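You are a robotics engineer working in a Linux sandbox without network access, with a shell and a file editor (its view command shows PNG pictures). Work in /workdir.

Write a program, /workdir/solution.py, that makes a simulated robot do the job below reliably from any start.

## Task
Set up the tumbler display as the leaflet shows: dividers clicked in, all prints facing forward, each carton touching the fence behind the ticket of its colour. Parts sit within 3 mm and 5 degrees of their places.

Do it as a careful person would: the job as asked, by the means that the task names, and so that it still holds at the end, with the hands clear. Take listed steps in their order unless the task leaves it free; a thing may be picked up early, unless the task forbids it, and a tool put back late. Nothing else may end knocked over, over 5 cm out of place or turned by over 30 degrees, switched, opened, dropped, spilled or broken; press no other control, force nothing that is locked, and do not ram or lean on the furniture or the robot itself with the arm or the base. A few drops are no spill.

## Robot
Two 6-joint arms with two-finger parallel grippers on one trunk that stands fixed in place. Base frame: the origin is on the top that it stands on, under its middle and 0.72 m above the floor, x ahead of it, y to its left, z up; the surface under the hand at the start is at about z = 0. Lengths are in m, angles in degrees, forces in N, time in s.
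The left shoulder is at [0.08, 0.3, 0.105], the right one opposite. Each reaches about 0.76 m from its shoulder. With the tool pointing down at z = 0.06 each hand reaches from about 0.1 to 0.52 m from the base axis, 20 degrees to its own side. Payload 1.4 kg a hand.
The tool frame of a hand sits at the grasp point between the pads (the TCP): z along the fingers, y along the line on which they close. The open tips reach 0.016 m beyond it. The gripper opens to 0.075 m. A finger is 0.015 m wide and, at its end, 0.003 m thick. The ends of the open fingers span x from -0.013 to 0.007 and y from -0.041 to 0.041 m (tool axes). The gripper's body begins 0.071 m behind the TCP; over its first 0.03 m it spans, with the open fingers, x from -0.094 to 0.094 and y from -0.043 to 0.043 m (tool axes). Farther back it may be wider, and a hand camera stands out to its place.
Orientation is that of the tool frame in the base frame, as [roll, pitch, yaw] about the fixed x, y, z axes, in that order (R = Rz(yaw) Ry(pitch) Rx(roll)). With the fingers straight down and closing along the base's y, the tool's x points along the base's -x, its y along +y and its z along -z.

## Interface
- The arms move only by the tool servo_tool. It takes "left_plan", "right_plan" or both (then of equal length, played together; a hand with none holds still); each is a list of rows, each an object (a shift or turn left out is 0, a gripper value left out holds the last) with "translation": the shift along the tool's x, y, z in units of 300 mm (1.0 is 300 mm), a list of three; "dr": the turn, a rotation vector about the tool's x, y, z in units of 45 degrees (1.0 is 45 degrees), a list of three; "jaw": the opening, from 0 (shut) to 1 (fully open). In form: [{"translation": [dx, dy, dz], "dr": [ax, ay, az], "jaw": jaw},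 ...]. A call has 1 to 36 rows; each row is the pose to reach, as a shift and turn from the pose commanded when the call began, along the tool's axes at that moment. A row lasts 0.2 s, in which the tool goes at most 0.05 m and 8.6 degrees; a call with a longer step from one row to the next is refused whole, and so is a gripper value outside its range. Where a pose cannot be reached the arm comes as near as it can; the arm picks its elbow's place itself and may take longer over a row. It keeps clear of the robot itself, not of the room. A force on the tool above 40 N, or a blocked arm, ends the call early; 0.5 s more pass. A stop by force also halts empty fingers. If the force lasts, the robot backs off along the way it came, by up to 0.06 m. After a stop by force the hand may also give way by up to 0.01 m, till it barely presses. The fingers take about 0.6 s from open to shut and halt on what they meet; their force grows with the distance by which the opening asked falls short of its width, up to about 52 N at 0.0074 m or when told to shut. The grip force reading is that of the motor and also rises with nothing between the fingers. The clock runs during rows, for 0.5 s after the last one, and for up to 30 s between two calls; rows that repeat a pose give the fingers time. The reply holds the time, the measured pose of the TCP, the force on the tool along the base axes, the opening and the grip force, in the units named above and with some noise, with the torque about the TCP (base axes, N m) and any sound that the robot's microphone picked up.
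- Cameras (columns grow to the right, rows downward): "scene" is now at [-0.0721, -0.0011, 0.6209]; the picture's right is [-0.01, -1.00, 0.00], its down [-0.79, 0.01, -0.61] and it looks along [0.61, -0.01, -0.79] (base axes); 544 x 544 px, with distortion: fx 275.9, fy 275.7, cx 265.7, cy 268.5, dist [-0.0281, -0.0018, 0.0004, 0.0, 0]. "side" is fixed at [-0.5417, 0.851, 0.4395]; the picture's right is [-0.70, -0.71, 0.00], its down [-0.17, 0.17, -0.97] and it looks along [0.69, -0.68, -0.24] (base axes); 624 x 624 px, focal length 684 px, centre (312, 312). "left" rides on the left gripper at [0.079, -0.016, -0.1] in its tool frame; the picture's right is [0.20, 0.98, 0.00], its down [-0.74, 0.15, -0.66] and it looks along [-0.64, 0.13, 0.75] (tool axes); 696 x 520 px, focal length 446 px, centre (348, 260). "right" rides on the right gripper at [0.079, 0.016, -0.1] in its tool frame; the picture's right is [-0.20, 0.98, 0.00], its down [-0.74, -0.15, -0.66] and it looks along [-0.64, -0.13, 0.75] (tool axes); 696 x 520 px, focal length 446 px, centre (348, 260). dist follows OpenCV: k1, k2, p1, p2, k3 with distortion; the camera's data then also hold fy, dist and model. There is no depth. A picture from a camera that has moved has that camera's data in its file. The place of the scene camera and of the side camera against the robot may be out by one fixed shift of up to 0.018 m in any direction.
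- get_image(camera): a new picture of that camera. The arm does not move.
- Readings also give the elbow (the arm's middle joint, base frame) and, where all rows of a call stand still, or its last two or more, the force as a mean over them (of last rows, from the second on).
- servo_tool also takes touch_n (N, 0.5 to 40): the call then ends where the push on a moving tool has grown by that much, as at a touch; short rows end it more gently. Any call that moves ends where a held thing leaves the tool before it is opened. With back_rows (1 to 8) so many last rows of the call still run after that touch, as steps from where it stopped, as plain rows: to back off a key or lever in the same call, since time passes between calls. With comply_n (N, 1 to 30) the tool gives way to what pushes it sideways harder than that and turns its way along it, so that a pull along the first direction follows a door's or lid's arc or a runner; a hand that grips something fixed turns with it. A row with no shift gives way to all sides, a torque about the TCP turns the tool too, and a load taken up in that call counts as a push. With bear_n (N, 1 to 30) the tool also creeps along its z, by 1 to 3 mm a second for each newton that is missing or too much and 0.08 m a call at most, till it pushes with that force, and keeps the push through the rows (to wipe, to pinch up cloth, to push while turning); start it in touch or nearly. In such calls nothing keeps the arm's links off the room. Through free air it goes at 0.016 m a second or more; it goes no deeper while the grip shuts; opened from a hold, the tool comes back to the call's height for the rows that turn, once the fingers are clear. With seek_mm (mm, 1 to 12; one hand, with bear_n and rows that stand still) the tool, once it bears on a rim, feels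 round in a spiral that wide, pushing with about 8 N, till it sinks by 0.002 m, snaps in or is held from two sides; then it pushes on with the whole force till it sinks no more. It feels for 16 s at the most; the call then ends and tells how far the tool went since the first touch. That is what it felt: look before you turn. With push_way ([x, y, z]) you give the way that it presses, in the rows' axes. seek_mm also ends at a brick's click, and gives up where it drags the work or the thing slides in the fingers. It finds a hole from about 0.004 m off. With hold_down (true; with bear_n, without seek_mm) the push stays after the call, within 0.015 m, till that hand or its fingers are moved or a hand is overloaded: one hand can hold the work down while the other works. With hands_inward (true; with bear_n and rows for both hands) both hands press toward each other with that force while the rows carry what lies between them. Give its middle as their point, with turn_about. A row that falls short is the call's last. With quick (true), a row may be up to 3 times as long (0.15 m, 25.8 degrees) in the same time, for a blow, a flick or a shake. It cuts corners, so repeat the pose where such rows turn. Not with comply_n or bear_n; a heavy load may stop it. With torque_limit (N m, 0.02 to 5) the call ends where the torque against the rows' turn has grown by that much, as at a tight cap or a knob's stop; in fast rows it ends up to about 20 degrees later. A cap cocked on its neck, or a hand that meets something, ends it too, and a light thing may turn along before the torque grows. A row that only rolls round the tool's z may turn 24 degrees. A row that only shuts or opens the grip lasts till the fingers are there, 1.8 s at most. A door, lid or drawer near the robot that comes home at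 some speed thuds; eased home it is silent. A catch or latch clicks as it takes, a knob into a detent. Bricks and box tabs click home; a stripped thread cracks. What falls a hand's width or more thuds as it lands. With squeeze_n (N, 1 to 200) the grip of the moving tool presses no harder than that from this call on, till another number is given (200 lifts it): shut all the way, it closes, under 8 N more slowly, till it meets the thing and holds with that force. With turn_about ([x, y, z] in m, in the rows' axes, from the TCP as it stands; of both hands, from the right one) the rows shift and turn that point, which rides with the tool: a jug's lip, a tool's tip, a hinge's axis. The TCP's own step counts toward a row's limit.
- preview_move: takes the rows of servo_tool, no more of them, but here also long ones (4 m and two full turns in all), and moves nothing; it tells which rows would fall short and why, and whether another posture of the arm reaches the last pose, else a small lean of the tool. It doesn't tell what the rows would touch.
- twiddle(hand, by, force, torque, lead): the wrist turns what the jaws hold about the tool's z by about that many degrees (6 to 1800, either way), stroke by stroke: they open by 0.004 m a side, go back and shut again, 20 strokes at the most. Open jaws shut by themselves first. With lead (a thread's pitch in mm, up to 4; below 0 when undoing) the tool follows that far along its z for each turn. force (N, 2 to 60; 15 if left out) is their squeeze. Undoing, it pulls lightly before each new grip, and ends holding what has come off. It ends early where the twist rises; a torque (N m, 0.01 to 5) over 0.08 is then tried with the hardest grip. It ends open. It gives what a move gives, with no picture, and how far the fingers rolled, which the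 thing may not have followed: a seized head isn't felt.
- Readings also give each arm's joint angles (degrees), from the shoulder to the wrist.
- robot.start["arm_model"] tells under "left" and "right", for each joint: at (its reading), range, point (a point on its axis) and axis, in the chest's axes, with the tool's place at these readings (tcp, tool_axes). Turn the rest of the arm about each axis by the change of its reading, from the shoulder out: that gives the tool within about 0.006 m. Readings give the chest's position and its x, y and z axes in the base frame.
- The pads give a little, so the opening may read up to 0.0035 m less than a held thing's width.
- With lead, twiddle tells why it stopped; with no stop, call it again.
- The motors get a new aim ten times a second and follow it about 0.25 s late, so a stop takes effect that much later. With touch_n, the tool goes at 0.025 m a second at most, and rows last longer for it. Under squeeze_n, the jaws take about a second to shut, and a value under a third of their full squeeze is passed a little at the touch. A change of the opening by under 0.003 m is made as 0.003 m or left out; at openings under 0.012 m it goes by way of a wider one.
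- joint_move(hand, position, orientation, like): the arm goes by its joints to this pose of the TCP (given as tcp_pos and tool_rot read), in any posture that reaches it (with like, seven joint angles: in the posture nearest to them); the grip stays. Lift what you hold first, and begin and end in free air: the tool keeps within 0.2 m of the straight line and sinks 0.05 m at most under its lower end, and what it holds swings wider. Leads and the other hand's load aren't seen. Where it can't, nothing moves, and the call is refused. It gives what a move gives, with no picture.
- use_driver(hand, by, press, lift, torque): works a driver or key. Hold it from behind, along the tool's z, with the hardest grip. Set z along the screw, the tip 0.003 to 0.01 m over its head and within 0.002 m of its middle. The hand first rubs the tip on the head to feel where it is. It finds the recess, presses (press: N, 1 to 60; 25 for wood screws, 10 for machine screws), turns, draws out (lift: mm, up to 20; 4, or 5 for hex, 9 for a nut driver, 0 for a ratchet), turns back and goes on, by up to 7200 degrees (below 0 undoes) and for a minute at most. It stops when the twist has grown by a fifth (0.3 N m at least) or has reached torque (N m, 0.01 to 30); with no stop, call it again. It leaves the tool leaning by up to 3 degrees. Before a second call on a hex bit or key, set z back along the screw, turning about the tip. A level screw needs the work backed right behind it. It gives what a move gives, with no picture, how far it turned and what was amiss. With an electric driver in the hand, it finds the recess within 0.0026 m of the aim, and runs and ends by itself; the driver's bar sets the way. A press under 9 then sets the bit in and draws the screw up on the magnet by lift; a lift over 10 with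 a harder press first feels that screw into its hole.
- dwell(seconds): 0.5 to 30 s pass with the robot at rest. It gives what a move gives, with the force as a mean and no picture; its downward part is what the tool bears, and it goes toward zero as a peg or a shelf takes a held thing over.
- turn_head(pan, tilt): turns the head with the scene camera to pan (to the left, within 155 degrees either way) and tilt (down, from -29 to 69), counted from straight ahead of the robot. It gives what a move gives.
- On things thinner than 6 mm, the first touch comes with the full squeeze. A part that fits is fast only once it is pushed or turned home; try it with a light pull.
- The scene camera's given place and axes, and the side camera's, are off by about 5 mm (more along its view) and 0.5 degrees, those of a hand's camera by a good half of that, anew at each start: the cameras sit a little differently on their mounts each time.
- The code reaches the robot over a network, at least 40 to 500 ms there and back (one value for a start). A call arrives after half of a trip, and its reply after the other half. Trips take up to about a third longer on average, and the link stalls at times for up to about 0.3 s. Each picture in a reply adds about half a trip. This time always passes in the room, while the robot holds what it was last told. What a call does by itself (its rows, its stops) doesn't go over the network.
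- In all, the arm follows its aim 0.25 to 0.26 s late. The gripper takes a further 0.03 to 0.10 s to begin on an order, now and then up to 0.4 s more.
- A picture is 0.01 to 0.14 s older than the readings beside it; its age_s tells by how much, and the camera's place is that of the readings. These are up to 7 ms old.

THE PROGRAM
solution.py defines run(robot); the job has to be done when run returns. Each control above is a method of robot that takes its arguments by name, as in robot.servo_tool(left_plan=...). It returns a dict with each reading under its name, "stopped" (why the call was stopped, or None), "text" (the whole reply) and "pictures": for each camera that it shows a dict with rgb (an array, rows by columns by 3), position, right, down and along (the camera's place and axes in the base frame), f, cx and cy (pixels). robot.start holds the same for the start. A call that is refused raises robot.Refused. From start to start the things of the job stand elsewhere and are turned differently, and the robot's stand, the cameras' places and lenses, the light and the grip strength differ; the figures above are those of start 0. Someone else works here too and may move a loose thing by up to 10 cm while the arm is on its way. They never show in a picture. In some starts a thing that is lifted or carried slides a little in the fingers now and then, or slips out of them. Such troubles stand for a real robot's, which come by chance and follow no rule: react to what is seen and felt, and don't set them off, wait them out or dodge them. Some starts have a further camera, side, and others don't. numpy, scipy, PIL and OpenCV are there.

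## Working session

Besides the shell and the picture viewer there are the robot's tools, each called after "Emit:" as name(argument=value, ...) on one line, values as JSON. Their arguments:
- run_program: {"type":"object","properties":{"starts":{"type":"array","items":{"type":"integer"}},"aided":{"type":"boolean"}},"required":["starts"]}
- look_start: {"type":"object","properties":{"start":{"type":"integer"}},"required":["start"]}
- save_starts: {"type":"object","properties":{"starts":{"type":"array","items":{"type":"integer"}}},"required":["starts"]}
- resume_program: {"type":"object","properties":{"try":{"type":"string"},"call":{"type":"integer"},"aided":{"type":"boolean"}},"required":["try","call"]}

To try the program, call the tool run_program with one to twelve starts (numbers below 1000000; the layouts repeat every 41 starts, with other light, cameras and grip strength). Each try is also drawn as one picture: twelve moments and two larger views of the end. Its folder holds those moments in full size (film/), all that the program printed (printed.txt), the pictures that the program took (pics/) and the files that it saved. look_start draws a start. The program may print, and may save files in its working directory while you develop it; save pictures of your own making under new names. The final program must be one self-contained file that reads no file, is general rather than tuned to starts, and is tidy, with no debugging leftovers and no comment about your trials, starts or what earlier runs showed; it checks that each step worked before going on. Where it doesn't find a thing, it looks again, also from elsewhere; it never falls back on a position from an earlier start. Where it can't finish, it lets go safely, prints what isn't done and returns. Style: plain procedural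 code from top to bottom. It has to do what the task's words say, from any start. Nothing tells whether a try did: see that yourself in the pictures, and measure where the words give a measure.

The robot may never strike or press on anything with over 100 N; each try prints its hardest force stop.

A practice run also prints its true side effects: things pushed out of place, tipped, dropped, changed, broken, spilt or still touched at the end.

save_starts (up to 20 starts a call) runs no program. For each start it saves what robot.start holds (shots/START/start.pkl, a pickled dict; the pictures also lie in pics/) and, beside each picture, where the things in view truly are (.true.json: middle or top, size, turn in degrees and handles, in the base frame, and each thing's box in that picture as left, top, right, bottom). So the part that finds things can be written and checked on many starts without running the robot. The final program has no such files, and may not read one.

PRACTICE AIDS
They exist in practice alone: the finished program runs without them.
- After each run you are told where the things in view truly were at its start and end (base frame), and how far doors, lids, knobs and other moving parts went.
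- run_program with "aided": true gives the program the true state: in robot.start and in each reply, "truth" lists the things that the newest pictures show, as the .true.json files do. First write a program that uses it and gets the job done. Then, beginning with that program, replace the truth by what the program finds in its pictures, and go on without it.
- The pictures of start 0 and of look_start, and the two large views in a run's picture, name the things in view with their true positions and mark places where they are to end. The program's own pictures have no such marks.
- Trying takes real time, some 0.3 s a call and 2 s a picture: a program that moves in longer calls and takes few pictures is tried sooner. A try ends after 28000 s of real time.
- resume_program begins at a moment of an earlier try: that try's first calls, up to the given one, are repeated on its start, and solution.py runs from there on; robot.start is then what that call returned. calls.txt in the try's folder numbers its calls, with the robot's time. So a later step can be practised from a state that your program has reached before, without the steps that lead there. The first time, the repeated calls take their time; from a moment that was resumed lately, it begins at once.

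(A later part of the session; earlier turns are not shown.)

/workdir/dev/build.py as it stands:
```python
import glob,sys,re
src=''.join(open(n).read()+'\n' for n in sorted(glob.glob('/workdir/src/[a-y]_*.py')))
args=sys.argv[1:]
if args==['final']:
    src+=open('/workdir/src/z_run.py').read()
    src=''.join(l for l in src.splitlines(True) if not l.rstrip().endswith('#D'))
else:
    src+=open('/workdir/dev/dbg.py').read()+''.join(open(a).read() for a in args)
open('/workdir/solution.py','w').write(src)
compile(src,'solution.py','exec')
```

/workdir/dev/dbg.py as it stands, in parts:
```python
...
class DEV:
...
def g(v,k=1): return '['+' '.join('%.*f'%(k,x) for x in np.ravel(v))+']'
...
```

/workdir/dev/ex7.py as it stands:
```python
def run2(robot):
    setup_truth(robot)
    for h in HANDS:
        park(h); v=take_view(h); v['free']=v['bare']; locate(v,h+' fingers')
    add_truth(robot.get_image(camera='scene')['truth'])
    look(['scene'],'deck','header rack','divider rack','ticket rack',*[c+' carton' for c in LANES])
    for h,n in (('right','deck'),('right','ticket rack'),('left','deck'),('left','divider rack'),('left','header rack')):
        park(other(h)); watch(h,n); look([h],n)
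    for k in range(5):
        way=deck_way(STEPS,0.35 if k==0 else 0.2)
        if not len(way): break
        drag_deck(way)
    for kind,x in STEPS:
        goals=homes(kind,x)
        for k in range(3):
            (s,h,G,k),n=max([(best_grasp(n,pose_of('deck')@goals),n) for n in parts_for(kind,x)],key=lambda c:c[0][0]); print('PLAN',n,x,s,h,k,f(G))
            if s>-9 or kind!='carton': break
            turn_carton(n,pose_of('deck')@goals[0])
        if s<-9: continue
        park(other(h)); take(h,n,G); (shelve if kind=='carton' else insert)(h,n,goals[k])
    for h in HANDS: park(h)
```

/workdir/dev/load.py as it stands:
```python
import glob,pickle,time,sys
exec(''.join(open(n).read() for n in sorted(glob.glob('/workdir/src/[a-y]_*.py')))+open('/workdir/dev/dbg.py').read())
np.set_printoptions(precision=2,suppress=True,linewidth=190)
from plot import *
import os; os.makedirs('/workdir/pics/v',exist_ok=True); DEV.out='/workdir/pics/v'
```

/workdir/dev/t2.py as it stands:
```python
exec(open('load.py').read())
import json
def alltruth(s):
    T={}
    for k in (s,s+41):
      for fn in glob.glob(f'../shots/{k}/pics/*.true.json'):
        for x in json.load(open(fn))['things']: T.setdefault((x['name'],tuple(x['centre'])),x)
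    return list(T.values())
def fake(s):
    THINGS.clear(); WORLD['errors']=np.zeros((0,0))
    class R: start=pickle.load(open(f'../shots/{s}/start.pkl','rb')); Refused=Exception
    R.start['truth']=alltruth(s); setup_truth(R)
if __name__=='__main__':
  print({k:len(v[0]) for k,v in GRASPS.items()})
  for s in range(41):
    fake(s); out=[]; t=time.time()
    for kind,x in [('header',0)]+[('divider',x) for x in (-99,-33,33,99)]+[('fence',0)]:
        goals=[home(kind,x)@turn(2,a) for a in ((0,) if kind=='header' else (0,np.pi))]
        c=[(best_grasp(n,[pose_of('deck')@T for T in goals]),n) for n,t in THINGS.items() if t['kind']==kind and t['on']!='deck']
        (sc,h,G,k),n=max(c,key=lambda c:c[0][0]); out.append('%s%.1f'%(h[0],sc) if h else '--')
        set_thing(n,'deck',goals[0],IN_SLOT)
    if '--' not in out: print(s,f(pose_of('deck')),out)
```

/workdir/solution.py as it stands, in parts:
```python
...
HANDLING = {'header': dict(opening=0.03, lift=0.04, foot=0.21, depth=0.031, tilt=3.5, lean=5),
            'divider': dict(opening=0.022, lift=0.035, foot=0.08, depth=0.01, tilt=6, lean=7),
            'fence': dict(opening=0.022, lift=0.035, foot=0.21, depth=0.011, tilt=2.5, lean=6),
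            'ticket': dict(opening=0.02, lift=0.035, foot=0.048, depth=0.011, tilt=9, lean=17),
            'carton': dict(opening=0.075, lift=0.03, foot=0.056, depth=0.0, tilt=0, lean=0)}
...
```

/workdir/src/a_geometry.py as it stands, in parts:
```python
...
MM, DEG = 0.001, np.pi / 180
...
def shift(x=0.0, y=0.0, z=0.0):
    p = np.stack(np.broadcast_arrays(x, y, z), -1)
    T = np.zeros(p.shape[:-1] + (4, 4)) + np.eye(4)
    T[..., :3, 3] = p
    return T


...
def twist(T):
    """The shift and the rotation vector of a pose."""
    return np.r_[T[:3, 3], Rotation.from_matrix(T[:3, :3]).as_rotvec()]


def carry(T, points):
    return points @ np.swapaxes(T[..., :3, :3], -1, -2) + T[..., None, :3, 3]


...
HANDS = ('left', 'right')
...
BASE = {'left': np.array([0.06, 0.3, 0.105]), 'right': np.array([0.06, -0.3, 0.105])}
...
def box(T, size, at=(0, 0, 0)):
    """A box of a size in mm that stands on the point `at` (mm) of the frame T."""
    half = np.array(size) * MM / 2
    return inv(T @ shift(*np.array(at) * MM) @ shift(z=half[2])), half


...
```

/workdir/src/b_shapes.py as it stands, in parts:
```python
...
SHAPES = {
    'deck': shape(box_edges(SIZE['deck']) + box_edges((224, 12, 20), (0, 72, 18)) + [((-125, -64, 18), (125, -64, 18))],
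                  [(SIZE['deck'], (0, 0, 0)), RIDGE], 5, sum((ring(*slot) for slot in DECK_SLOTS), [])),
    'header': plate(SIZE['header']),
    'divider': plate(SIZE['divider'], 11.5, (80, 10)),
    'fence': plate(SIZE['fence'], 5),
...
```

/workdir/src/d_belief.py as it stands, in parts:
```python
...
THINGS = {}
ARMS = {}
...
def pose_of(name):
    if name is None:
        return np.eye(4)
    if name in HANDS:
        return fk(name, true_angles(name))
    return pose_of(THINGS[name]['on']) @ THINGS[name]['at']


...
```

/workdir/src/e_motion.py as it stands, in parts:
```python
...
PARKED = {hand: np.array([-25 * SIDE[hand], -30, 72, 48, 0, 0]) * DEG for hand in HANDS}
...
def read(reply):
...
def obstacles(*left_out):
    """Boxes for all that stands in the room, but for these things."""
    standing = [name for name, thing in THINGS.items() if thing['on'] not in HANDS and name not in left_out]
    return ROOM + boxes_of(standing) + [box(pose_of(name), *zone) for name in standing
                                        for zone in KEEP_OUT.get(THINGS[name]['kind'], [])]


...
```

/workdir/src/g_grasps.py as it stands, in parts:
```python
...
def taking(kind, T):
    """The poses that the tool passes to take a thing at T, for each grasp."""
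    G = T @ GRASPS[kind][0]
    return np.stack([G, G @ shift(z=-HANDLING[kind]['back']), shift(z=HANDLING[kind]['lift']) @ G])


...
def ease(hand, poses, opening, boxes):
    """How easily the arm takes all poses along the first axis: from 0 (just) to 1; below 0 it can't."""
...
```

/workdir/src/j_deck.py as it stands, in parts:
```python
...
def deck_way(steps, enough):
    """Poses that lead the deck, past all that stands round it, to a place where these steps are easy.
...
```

```bash
cd /workdir/dev; cat plot.py; cat > top.py <<'E'
def topview(extra=[],txt=''):
    S=420; im=np.full((int(S*.85),int(S*1.5),3),255,'u1')
    def px(p): return np.c_[(0.75-p[:,1])*S,(0.8-p[:,0])*S].astype(np.int32)
    def dbox(b,col,th=1):
        T=inv(b[0]); h=b[1]; c=carry(T,np.array([[a*h[0],c*h[1],0] for a,c in ((-1,-1),(1,-1),(1,1),(-1,1))])); cv2.polylines(im,[px(c)],True,col,th,cv2.LINE_AA)
    for b in obstacles()[1:]: dbox(b,(0,0,0))
    for h in HANDS: dbox(box(shift(*BASE[h][:2]),(170,170,100)),(128,128,128))
    for T,col in extra:
        for part in SHAPES['deck']['blocks']: dbox(box(T,*part),col)
    cv2.putText(im,txt,(5,20),0,.6,(0,0,255),1,cv2.LINE_AA)
    return im
def montage(ims,c=3):
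    while len(ims)%c: ims.append(ims[0]*0)
    cv2.imwrite('/workdir/pics/a.png',np.vstack([np.hstack(ims[i:i+c]) for i in range(0,len(ims),c)]))
E
cat > t3.py <<'E'
exec(open('t2.py').read().split("if __name__")[0]); exec(open('top.py').read())
DEV.say=lambda *a:DEV.log.append(a)
ims=[]
for s in map(int,sys.argv[1:]) if sys.argv[1:] else range(41):
    fake(s); t=time.time(); DEV.log=[]
    for h in HANDS: ARMS[h]['q']=PARKED[h]
    w=deck_way(STEPS,.35)
    print(s,g(twist(pose_of('deck'))[[0,1,5]]/(MM,MM,DEG),0),'%.2f'%DEV.log[0][1],len(w),(g(twist(w[-1])[[0,1,5]]/(MM,MM,DEG),0),DEV.log[-1][-1]) if w else '','%.0fs'%(time.time()-t),flush=True)
    ims.append(topview([(T,(255,200,200)) for T in w[:-1]]+[(T,(0,0,255)) for T in w[-1:]],str(s)))
montage(ims[:12])
E
python3 t3.py 3 4 5 6 11 12 16 18 19 20 2 14
```

```text
import cv2,numpy as np
def panel(series,w=320,h=220,title=''):
    """series: list of (x,y,colour,radius or 0 for line)"""
    im=np.full((h,w,3),255,'u1'); X=np.concatenate([s[0] for s in series]); Y=np.concatenate([s[1] for s in series])
    x0,x1,y0,y1=X.min(),X.max()+1e-9,min(Y.min(),0),max(Y.max(),0)+1e-9
    f=lambda x,y:(int(8+(x-x0)/(x1-x0)*(w-16)),int(h-8-(y-y0)/(y1-y0)*(h-24)))
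    cv2.line(im,f(x0,0),f(x1,0),(160,160,160),1)
    for x,y,c,r in series:
        p=[f(a,b) for a,b in zip(x,y)]
        if r==0: cv2.polylines(im,[np.array(p)],False,c,1,cv2.LINE_AA)
        else:
            for q in p: cv2.circle(im,q,r,c,-1)
    cv2.putText(im,f'{title} y {y0:.2f}..{y1:.2f} x {x0:.3g}..{x1:.3g}',(3,12),0,.38,(0,0,0),1,cv2.LINE_AA); cv2.rectangle(im,(0,0),(w-1,h-1),(0,0,0),1)
    return im
def grid(P,n,out='../pics/a.png'):
    P=list(P)+[P[0]*0]*(-len(P)%n); cv2.imwrite(out,np.vstack([np.hstack(P[i:i+n]) for i in range(0,len(P),n)]))
3 [311 -156 -84] -0.78 0  1s
4 [234 -127 163] -1.00 0  1s
5 [287 101 41] -1.00 0  0s
6 [280 -102 -59] -1.00 0  1s
11 [384 -189 76] -1.00 0  1s
12 [361 43 140] -1.00 0  1s
16 [244 -114 -22] -1.00 0  1s
18 [234 -198 -79] -0.14 0  1s
19 [310 -246 84] -1.00 0  1s
20 [296 -67 -9] -1.00 0  1s
2 [265 -278 15] -1.00 3 ('[305 -258 -15]', '[0.08 0.20 8.13 0.02]') 1s
14 [337 -209 73] -1.00 12 ('[317 -189 -47]', '[0.29 0.29 13.31 0.04]') 1s
```

View /workdir/pics/a.png

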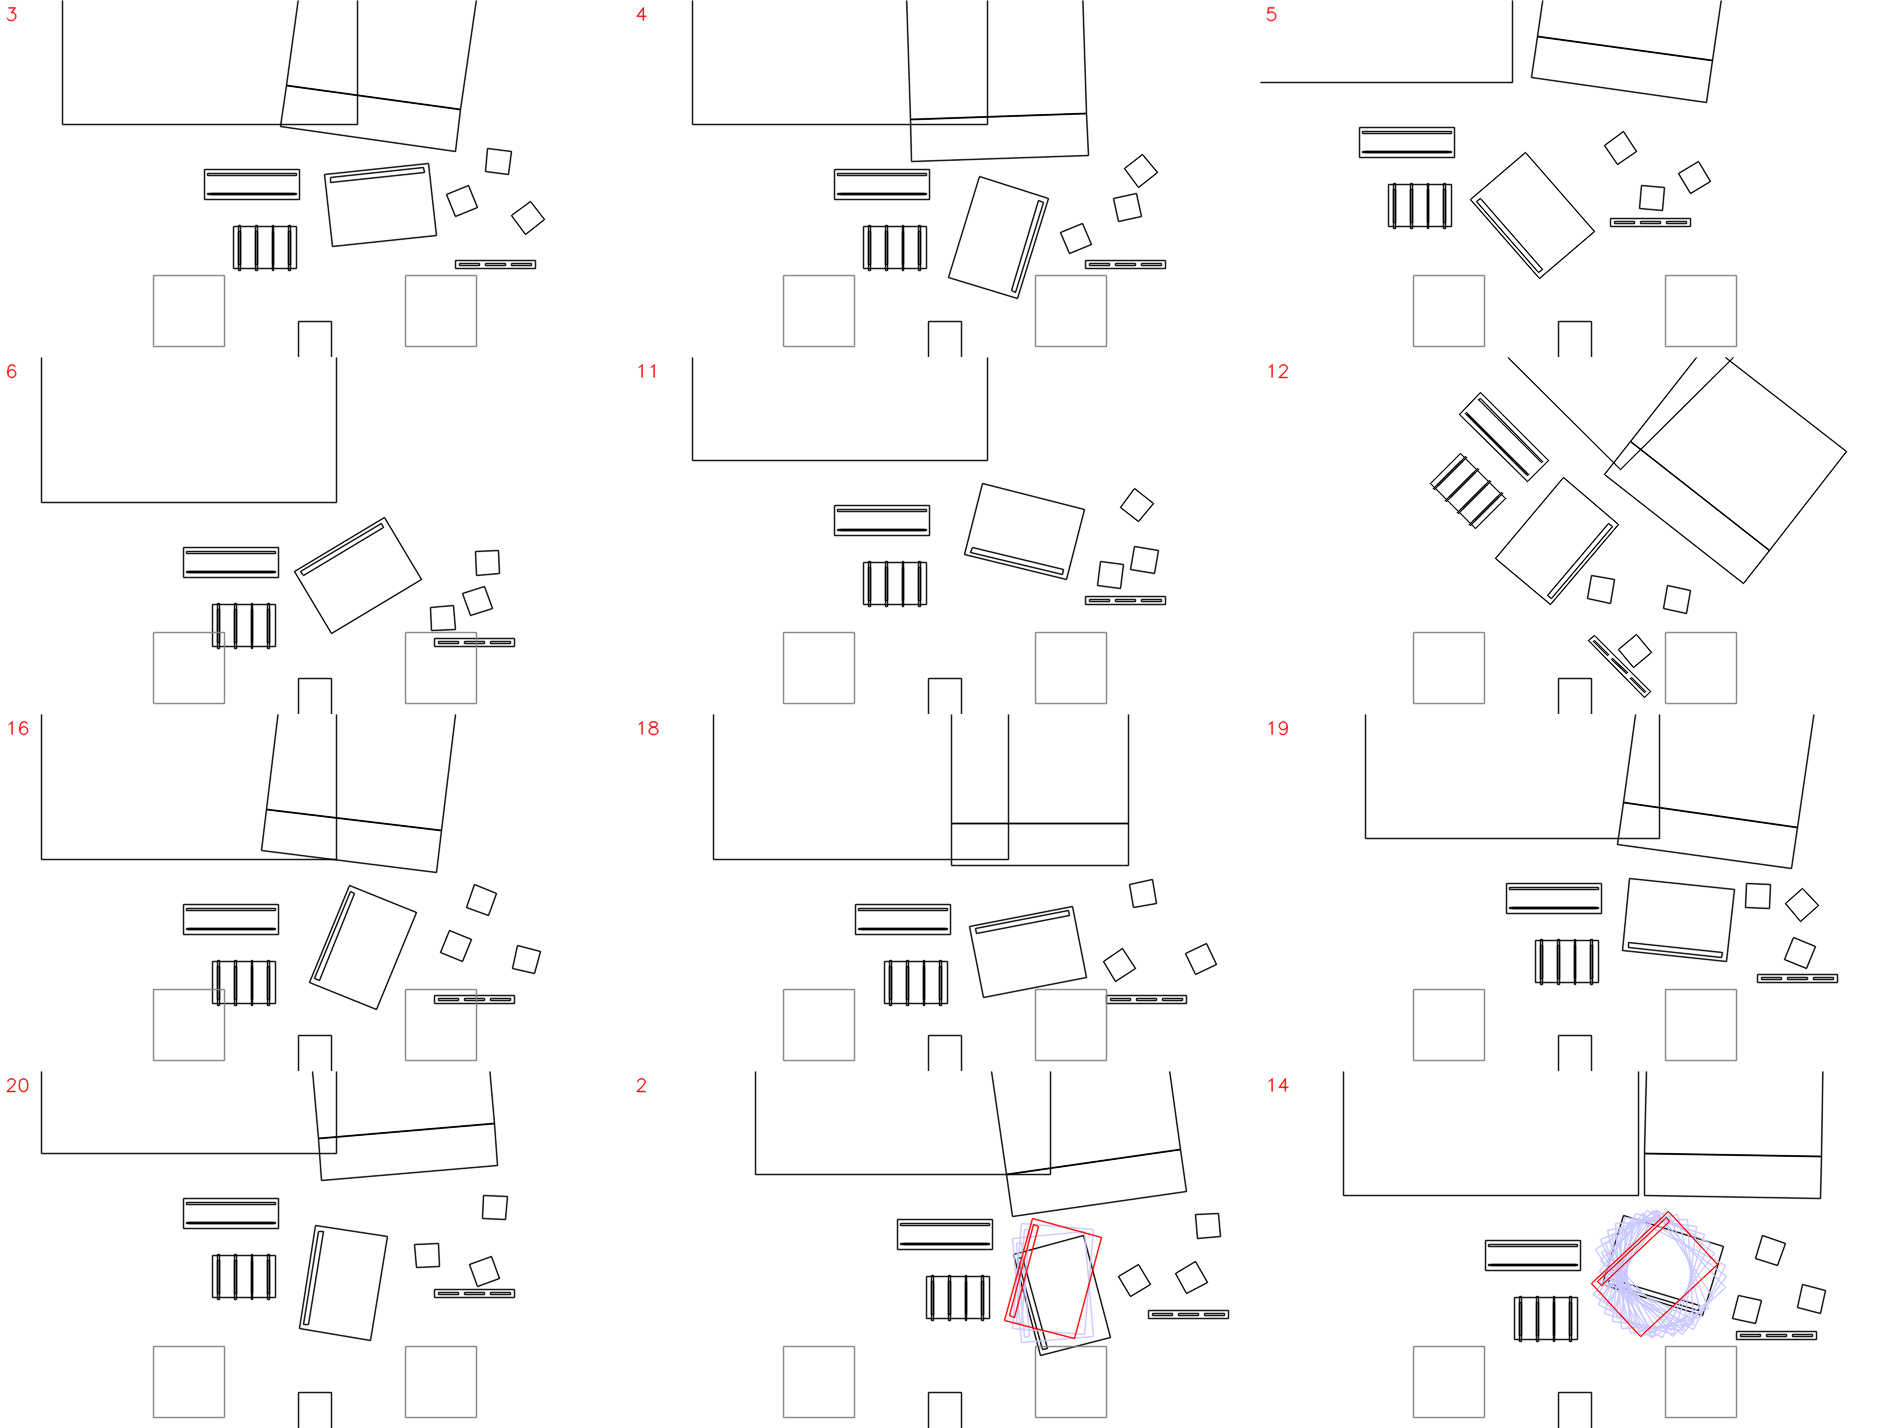

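```bash
cd /workdir/dev; cat > t5.py <<'E'
exec(open('t2.py').read().split("if __name__")[0])
for s in range(41):
    fake(s)
    for h in HANDS: ARMS[h]['q']=PARKED[h]
    out=[]
    for n,t in THINGS.items():
        if t['kind'] in ('header','divider','fence','ticket','carton'):
            k=t['kind']
            out.append('/'.join('%3d'%(ease(h,taking(k,pose_of(n)),HANDLING[k]['opening'],obstacles(n,'deck','header'))>0).sum() for h in HANDS))
    tk=[x['centre'][:2] for x in alltruth(s) if 'ticket' in x['name']]
    print('%2d'%s,' '.join(out),g(pose_of('header')[:2,3],2),g(pose_of('yellow ticket')[:2,3],2),len(tk))
print([n for n,t in THINGS.items() if t['kind'] in ('header','divider','fence','ticket','carton')])
E
python3 t5.py
```

```text
 0   0/  7 218/  1  55/  1  53/  0  43/  0  40/  0  12/ 58   6/ 68   0/ 65   0/  7   0/  8   2/ 17 [0.48 0.30] [0.27 -0.28] 3
 1   0/ 14 208/ 20  65/ 66  66/ 32  62/  3  58/  0   5/ 60   0/ 63   0/ 43   0/  3   0/  7   0/ 11 [0.43 0.20] [0.22 -0.38] 3
 2  35/  3  85/ 60  72/ 68  72/ 66  72/ 71  69/ 71   0/ 27   0/ 29   0/ 22   0/  6   0/  7   0/ 25 [0.43 0.00] [0.22 -0.58] 3
 3   0/ 21 177/ 41  62/ 71  71/ 62  71/ 28  81/  2   0/ 29   0/ 39   0/ 30   0/  7   0/ 16   0/ 24 [0.38 0.15] [0.17 -0.43] 3
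 4   0/  0 119/ 38  59/ 71  65/ 62  68/ 28  81/  2   0/ 21   0/ 20   0/ 27   0/ 17   0/ 14   0/  4 [0.38 0.15] [0.17 -0.43] 3
 5   0/  0 205/  0  40/  0  43/  0  54/  0  54/  0  15/ 19   0/  6   0/ 40   6/ 20   0/ 15   4/  3 [0.48 0.40] [0.27 -0.18] 3
 6   0/ 21 194/ 36  64/ 48  95/  8  58/  0  41/  0   0/  0   0/ 23   0/ 18   0/ 11   0/ 23   0/  0 [0.33 0.20] [0.12 -0.38] 3
 7   0/  5 218/  1  55/  1  53/  0  43/  0  40/  0  12/ 58   6/ 59   0/ 65   0/ 19   0/ 19   6/  7 [0.48 0.30] [0.27 -0.28] 3
 8   0/  7 218/  1  55/  1  53/  0  43/  0  40/  0  12/ 58   6/ 68   0/ 62   0/  1   0/ 14   2/ 21 [0.48 0.30] [0.27 -0.28] 3
 9   0/  7 218/  1  55/  1  53/  0  43/  0  40/  0  12/ 58   6/ 68   0/ 65   0/  7   0/ 14   8/ 19 [0.48 0.30] [0.27 -0.28] 3
10   0/  7 218/  1  55/  1  53/  0  43/  0  40/  0  12/ 55   6/ 68   0/ 65   0/  3   0/ 24   3/ 17 [0.48 0.30] [0.27 -0.28] 3
11   0/ 16 184/ 30  69/ 73  67/ 71  64/ 43  62/  9   0/ 21   0/ 15   0/ 16   0/ 11   0/ 13   0/ 15 [0.43 0.15] [0.22 -0.43] 3
12   0/ 12  54/  4  45/  0  43/  0  41/  0  38/  0  20/ 17   0/  0   0/ 19   8/  7   1/  8  13/ 16 [0.62 0.15] [0.06 -0.11] 3
13   0/  7 218/  1  55/  1  53/  0  43/  0  40/  0  12/ 58   6/ 68   0/ 63   0/  6   0/  7   3/ 23 [0.48 0.30] [0.27 -0.28] 3
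14   7/ 23 145/ 55  61/ 61  59/ 68  72/ 64  69/ 41   0/  3   0/ 24   0/ 13   0/  4   0/ 17   0/  7 [0.38 0.10] [0.17 -0.48] 3
15  20/ 16 115/ 58  71/ 68  71/ 71  68/ 71  67/ 72   0/ 35   0/ 14   0/ 13   0/  7   0/ 14   0/ 23 [0.43 0.05] [0.22 -0.53] 3
16   0/ 21 194/ 36  64/ 48  95/  8  58/  0  41/  0   0/  0   0/ 23   0/ 20   0/  4   0/ 20   0/  4 [0.33 0.20] [0.12 -0.38] 3
17  20/ 17 115/ 58  71/ 68  71/ 71  68/ 71  67/ 72   0/ 50   0/ 31   0/ 24   0/  9   0/  6   0/ 22 [0.43 0.05] [0.22 -0.53] 3
18   9/ 27 143/ 63  45/ 46  45/ 61  63/ 55  66/ 30   0/ 17   0/ 25   0/ 29   0/ 11   0/  8   0/  5 [0.33 0.10] [0.12 -0.48] 3
19  27/ 17 115/ 67  63/ 59  60/ 60  59/ 63  71/ 67   0/ 25   0/  2   0/ 15   0/  8   0/ 24   0/  6 [0.38 0.05] [0.17 -0.53] 3
20   0/  8 205/ 12  53/ 63  54/ 43  55/ 13  55/  0   3/ 45   0/ 13   0/ 13   0/  3   0/ 24   1/  8 [0.48 0.20] [0.27 -0.38] 3
21   0/  7 218/  1  55/  1  53/  0  43/  0  40/  0  12/ 57   6/ 60   0/ 65   0/ 10   0/ 19   3/  6 [0.48 0.30] [0.27 -0.28] 3
22   5/ 17 148/ 45  71/ 72  66/ 72  68/ 72  66/ 54   0/ 59   0/ 42   0/ 27   0/  7   0/ 13   0/ 21 [0.43 0.10] [0.22 -0.48] 3
23   0/  0 212/  1  55/  1  53/  0  43/  0  40/  0  12/ 58   6/ 68   0/ 65   0/ 13   0/ 12   0/  6 [0.48 0.30] [0.27 -0.28] 3
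24   0/ 19 177/ 41  62/ 71  71/ 62  71/ 28  81/  2   0/ 26   0/ 36   0/ 27   0/  6   0/  8   0/ 18 [0.38 0.15] [0.17 -0.43] 3
25   0/ 16 184/ 30  69/ 73  67/ 71  64/ 43  62/  9   0/ 61   0/ 53   0/ 30   0/  8   0/ 13   0/ 24 [0.43 0.15] [0.22 -0.43] 3
26   0/  7 218/  1  55/  1  53/  0  43/  0  40/  0  12/ 58   6/ 68   0/ 65   0/  7   0/ 15   3/ 14 [0.48 0.30] [0.27 -0.28] 3
27   0/  6 218/  1  55/  1  53/  0  43/  0  40/  0  12/ 58   6/ 60   0/ 62   0/ 10   0/ 24   3/ 12 [0.48 0.30] [0.27 -0.28] 3
28   0/  7 190/  1  55/  1  53/  0  43/  0  40/  0  12/ 58   6/ 68   0/ 62   0/  6   0/ 18   3/ 19 [0.48 0.30] [0.27 -0.28] 3
29   0/  7 218/  1  55/  1  53/  0  43/  0  40/  0  12/ 56   6/ 55   0/ 36   0/ 10   0/ 13   1/ 14 [0.48 0.30] [0.27 -0.28] 3
30   0/ 11 205/ 12  53/ 63  54/ 43  55/ 13  55/  0   3/ 35   0/ 18   0/ 12   0/  7   0/ 10   0/ 19 [0.48 0.20] [0.27 -0.38] 3
31   0/  7 218/  1  55/  1  53/  0  43/  0  40/  0  12/ 51   6/ 39   0/ 33   0/  4   0/ 22   2/ 20 [0.48 0.30] [0.27 -0.28] 3
32   8/ 19 111/ 46  60/ 53  56/ 56  53/ 60  52/ 63   0/ 53   0/ 30   0/ 24   0/ 16   0/ 10   0/ 21 [0.48 0.05] [0.27 -0.53] 3
33   0/  0 209/  1  55/  1  53/  0  43/  0  40/  0  12/ 58   6/ 59   0/ 46   0/ 10   0/  8   2/  8 [0.48 0.30] [0.27 -0.28] 3
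34  27/ 19 115/ 67  63/ 59  60/ 60  59/ 63  71/ 67   0/ 46   0/ 33   0/ 26   0/  3   0/ 19   0/  8 [0.38 0.05] [0.17 -0.53] 3
35   0/  7 218/  1  55/  1  53/  0  43/  0  40/  0  12/ 58   6/ 61   0/ 65   2/  7   0/ 21   1/  8 [0.48 0.30] [0.27 -0.28] 3
36   0/  7 218/  1  55/  1  53/  0  43/  0  40/  0  12/ 58   6/ 68   0/ 65   0/  8   0/  7   2/ 11 [0.48 0.30] [0.27 -0.28] 3
37  27/ 19 115/ 67  63/ 59  60/ 60  59/ 63  71/ 67   0/ 46   0/ 33   0/ 26   0/ 15   0/ 16   0/ 24 [0.38 0.05] [0.17 -0.53] 3
38   0/  7 192/  1  55/  1  53/  0  43/  0  40/  0  12/ 57   6/ 68   0/ 65   0/  3   0/ 23   0/ 13 [0.48 0.30] [0.27 -0.28] 3
39   0/ 11 145/ 30  57/ 57  53/ 62  52/ 62  53/ 59   0/ 50   0/ 35   0/ 11   0/  6   0/  7   0/  8 [0.48 0.10] [0.27 -0.48] 3
40   5/ 17 148/ 45  71/ 72  66/ 72  68/ 72  66/ 54   0/ 41   0/ 15   0/ 10   0/  7   0/ 22   0/  7 [0.43 0.10] [0.22 -0.48] 3
['header', 'fence', 'divider 0', 'divider 1', 'divider 2', 'divider 3', 'blue ticket', 'yellow ticket', 'pink ticket', 'yellow carton', 'pink carton', 'blue carton']
```

```bash
cd /workdir; python3 - <<'E'
import cv2,numpy as np
ims=[cv2.imread(f'shots/{s}/pics/000_scene.png')[100:480] for s in (6,16,12,18,3,4)]
ims=[cv2.resize(i,(544,380)) for i in ims]
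cv2.imwrite('pics/a.png',np.vstack([np.hstack(ims[:3]),np.hstack(ims[3:])]))
E
```

```text
(no output)
```

View /workdir/pics/a.png

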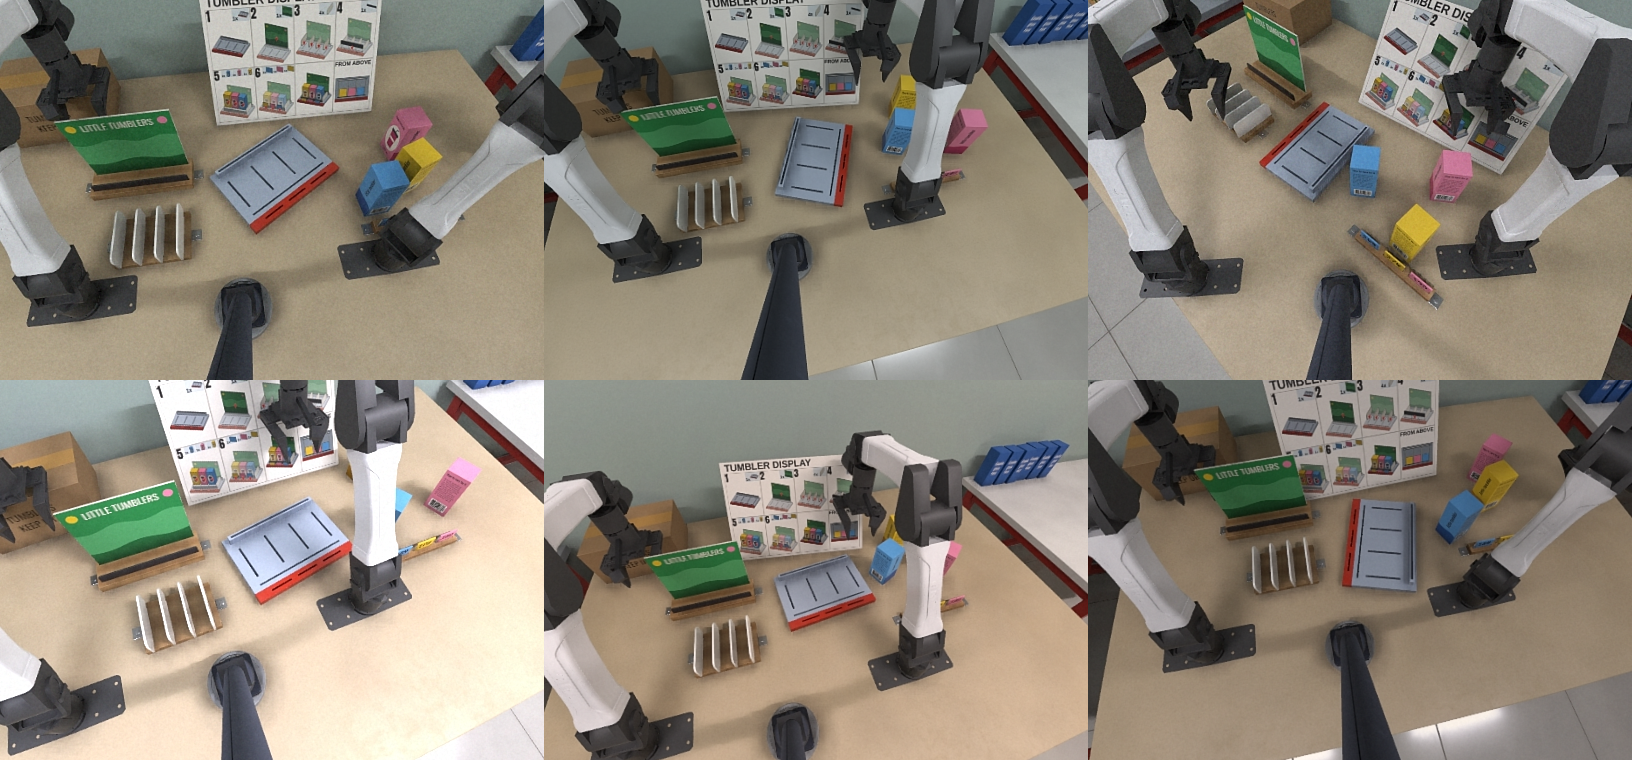

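```bash
cd /workdir/dev; python3 build.py ex7.py
```

```text
(no output)
```

Emit:
run_program(starts=[0,7,8,13], aided=true)

```text
start 0: the program ran to its end; ended at 713 s after 409 calls; force stops 0; side effects: none; picture: runs/023_start0/film.png
truly, at the start (base frame, m): display deck middle [0.279, 0.031, 0.019], turned -168.0 degrees; front fence middle [0.438, 0.3, 0.023], turned -90.0 degrees; header board middle [0.484, 0.3, 0.1], turned -90.0 degrees; little tumbler carton middle [0.463, -0.308, 0.063], turned 82.0 degrees; yellow price ticket middle [0.27, -0.28, 0.024], turned -90.0 degrees; little tumbler carton middle [0.423, -0.399, 0.063], turned -14.0 degrees; pink price ticket middle [0.27, -0.342, 0.024], turned -90.0 degrees; little tumbler carton middle [0.424, -0.199, 0.063], turned -18.0 degrees; blue price ticket middle [0.27, -0.218, 0.024], turned -90.0 degrees; lane divider middle [0.31, 0.33, 0.034], turned -90.0 degrees; lane divider middle [0.31, 0.29, 0.034], turned -90.0 degrees; lane divider middle [0.31, 0.25, 0.034], turned -90.0 degrees; lane divider middle [0.31, 0.21, 0.034], turned -90.0 degrees; leaflet middle [0.696, -0.102, 0.133], turned -87.0 degrees
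truly, at the end (base frame, m): display deck middle [0.293, 0.011, 0.019], turned -134.0 degrees; front fence middle [0.254, 0.048, 0.025], turned -134.0 degrees; header board middle [0.343, -0.038, 0.102], turned -134.0 degrees; little tumbler carton middle [0.324, 0.076, 0.081], turned -134.0 degrees; yellow price ticket middle [0.286, 0.11, 0.026], turned -134.0 degrees; little tumbler carton middle [0.275, 0.026, 0.081], turned -134.0 degrees; pink price ticket middle [0.27, -0.342, 0.024], turned -90.0 degrees; little tumbler carton middle [0.231, -0.02, 0.081], turned -134.0 degrees; blue price ticket middle [0.27, -0.218, 0.024], turned -90.0 degrees; lane divider middle [0.23, -0.065, 0.036], turned -134.0 degrees; lane divider middle [0.276, -0.018, 0.036], turned -134.0 degrees; lane divider middle [0.322, 0.029, 0.036], turned -134.0 degrees; lane divider middle [0.368, 0.077, 0.036], turned -134.0 degrees
~~~~~~~^^^^^^^^^^^^^^^^^^^^^^^^^^^^^^^^^^^^^^^
  File "solution.py", line 951, in close_on
    raise Trouble(f'the {name} is not where it was')
<run_path>.Trouble: the pink ticket is not where it was

start 7: the program ran to its end; ended at 722 s after 345 calls; force stops 0; side effects: none; picture: runs/023_start7/film.png
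truly, at the start (base frame, m): display deck middle [0.242, 0.031, 0.019], turned -158.0 degrees; front fence middle [0.438, 0.3, 0.023], turned -90.0 degrees; header board middle [0.484, 0.3, 0.1], turned -90.0 degrees; little tumbler carton middle [0.397, -0.28, 0.063], turned 149.0 degrees; yellow price ticket middle [0.27, -0.28, 0.024], turned -90.0 degrees; little tumbler carton middle [0.362, -0.413, 0.063], turned 14.0 degrees; pink price ticket middle [0.27, -0.342, 0.024], turned -90.0 degrees; little tumbler carton middle [0.453, -0.105, 0.063], turned -73.0 degrees; blue price ticket middle [0.27, -0.218, 0.024], turned -90.0 degrees; lane divider middle [0.31, 0.33, 0.034], turned -90.0 degrees; lane divider middle [0.31, 0.29, 0.034], turned -90.0 degrees; lane divider middle [0.31, 0.25, 0.034], turned -90.0 degrees; lane divider middle [0.31, 0.21, 0.034], turned -90.0 degrees; leaflet middle [0.638, -0.2, 0.133], turned -86.0 degrees
truly, at the end (base frame, m): display deck middle [0.257, -0.003, 0.019], turned -123.0 degrees; front fence middle [0.213, 0.026, 0.025], turned -123.0 degrees; header board middle [0.317, -0.042, 0.102], turned -123.0 degrees; little tumbler carton middle [0.274, 0.065, 0.081], turned -123.0 degrees; yellow price ticket middle [0.27, -0.28, 0.024], turned -90.0 degrees; little tumbler carton middle [0.238, 0.01, 0.081], turned -123.0 degrees; pink price ticket middle [0.27, -0.342, 0.024], turned -90.0 degrees; little tumbler carton middle [0.202, -0.045, 0.081], turned -123.0 degrees; blue price ticket middle [0.27, -0.218, 0.024], turned -90.0 degrees; lane divider middle [0.21, -0.09, 0.036], turned -123.0 degrees; lane divider middle [0.246, -0.035, 0.036], turned -123.0 degrees; lane divider middle [0.282, 0.021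, 0.036], turned -123.0 degrees; lane divider middle [0.318, 0.076, 0.036], turned -123.0 degrees; leaflet middle [0.638, -0.2, 0.133], turned -86.0 degrees
~~~~~^^^^^^^^^^^^^^^^^^^^^^^^^^^^^^^^^^^^^^^
  File "solution.py", line 951, in close_on
    raise Trouble(f'the {name} is not where it was')
<run_path>.Trouble: the yellow ticket is not where it was

start 8: the program ran to its end; ended at 822 s after 455 calls; force stops 0; side effects: lane ticket blue is still touched; picture: runs/023_start8/film.png
truly, at the start (base frame, m): display deck middle [0.305, -0.028, 0.019], turned 160.0 degrees; front fence middle [0.438, 0.3, 0.023], turned -90.0 degrees; header board middle [0.484, 0.3, 0.1], turned -90.0 degrees; little tumbler carton middle [0.488, -0.201, 0.063], turned 90.0 degrees; yellow price ticket middle [0.27, -0.28, 0.024], turned -90.0 degrees; little tumbler carton middle [0.484, -0.361, 0.063], turned -28.0 degrees; pink price ticket middle [0.27, -0.342, 0.024], turned -90.0 degrees; little tumbler carton middle [0.366, -0.226, 0.063], turned 62.0 degrees; blue price ticket middle [0.27, -0.218, 0.024], turned -90.0 degrees; lane divider middle [0.31, 0.33, 0.034], turned -90.0 degrees; lane divider middle [0.31, 0.29, 0.034], turned -90.0 degrees; lane divider middle [0.31, 0.25, 0.034], turned -90.0 degrees; lane divider middle [0.31, 0.21, 0.034], turned -90.0 degrees; leaflet middle [0.643, -0.085, 0.133], turned -93.0 degrees
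truly, at the end (base frame, m): display deck middle [0.33, 0.018, 0.019], turned -137.0 degrees; front fence middle [0.294, 0.057, 0.025], turned -137.0 degrees; header board middle [0.381, -0.036, 0.102], turned -137.0 degrees; little tumbler carton middle [0.363, 0.08, 0.081], turned -137.0 degrees; yellow price ticket middle [0.327, 0.117, 0.026], turned -137.0 degrees; little tumbler carton middle [0.313, 0.034, 0.081], turned -137.0 degrees; pink price ticket middle [0.28, 0.072, 0.026], turned -137.0 degrees; little tumbler carton middle [0.268, -0.009, 0.081], turned -137.0 degrees; blue price ticket middle [0.228, 0.033, 0.035], turned -139.0 degrees; lane divider middle [0.264, -0.055, 0.036], turned -136.0 degrees; lane divider middle [0.312, -0.01, 0.036], turned -136.0 degrees; lane divider middle [0.36, 0.035, 0.036], turned -136.0 degrees; lane divider middle [0.408, 0.08, 0.036], turned -137.0 degrees; leaflet middle [0.643, -0.085, 0.133], turned -93.0 degrees
~~~~~~~~~~~~~~~~~~~~~~~~~~~^^^^^^^^^^^^^^
  File "solution.py", line 1039, in insert
    raise Trouble(f'the {name} does not find its slot')
<run_path>.Trouble: the blue ticket does not find its slot

start 13: the program ran to its end; ended at 418 s after 230 calls; force stops 0; side effects: lane divider is still touched; picture: runs/023_start13/film.png
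truly, at the start (base frame, m): display deck middle [0.366, 0.006, 0.019], turned -171.0 degrees; front fence middle [0.438, 0.3, 0.023], turned -90.0 degrees; header board middle [0.484, 0.3, 0.1], turned -90.0 degrees; little tumbler carton middle [0.472, -0.275, 0.063], turned 95.0 degrees; yellow price ticket middle [0.27, -0.28, 0.024], turned -90.0 degrees; little tumbler carton middle [0.489, -0.378, 0.063], turned -1.0 degrees; pink price ticket middle [0.27, -0.342, 0.024], turned -90.0 degrees; little tumbler carton middle [0.379, -0.227, 0.063], turned 121.0 degrees; blue price ticket middle [0.27, -0.218, 0.024], turned -90.0 degrees; lane divider middle [0.31, 0.33, 0.034], turned -90.0 degrees; lane divider middle [0.31, 0.29, 0.034], turned -90.0 degrees; lane divider middle [0.31, 0.25, 0.034], turned -90.0 degrees; lane divider middle [0.31, 0.21, 0.034], turned -90.0 degrees; leaflet middle [0.666, -0.053, 0.133], turned -102.0 degrees
truly, at the end (base frame, m): display deck middle [0.391, -0.019, 0.019], turned -133.0 degrees; front fence middle [0.438, 0.3, 0.023], turned -90.0 degrees; header board middle [0.445, -0.07, 0.102], turned -133.0 degrees; little tumbler carton middle [0.472, -0.275, 0.063], turned 95.0 degrees; yellow price ticket middle [0.27, -0.28, 0.024], turned -90.0 degrees; little tumbler carton middle [0.489, -0.378, 0.063], turned -1.0 degrees; pink price ticket middle [0.27, -0.342, 0.024], turned -90.0 degrees; little tumbler carton middle [0.379, -0.227, 0.063], turned 121.0 degrees; blue price ticket middle [0.27, -0.218, 0.024], turned -90.0 degrees; lane divider middle [0.321, -0.105, 0.05], turned -134.0 degrees; lane divider middle [0.374, -0.049, 0.036], turned -132.0 degrees; lane divider middle [0.419, -0.001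, 0.037], turned -133.0 degrees; lane divider middle [0.464, 0.048, 0.037], turned -133.0 degrees; leaflet middle [0.666, -0.053, 0.133], turned -102.0 degrees
~~~~~~~~~~~~~~~~~~~~~~~~~~~~~^^^^^^^^^^^^^^
  File "solution.py", line 1039, in insert
    raise Trouble(f'the {name} does not find its slot')
<run_path>.Trouble: the divider 3 does not find its slot
```

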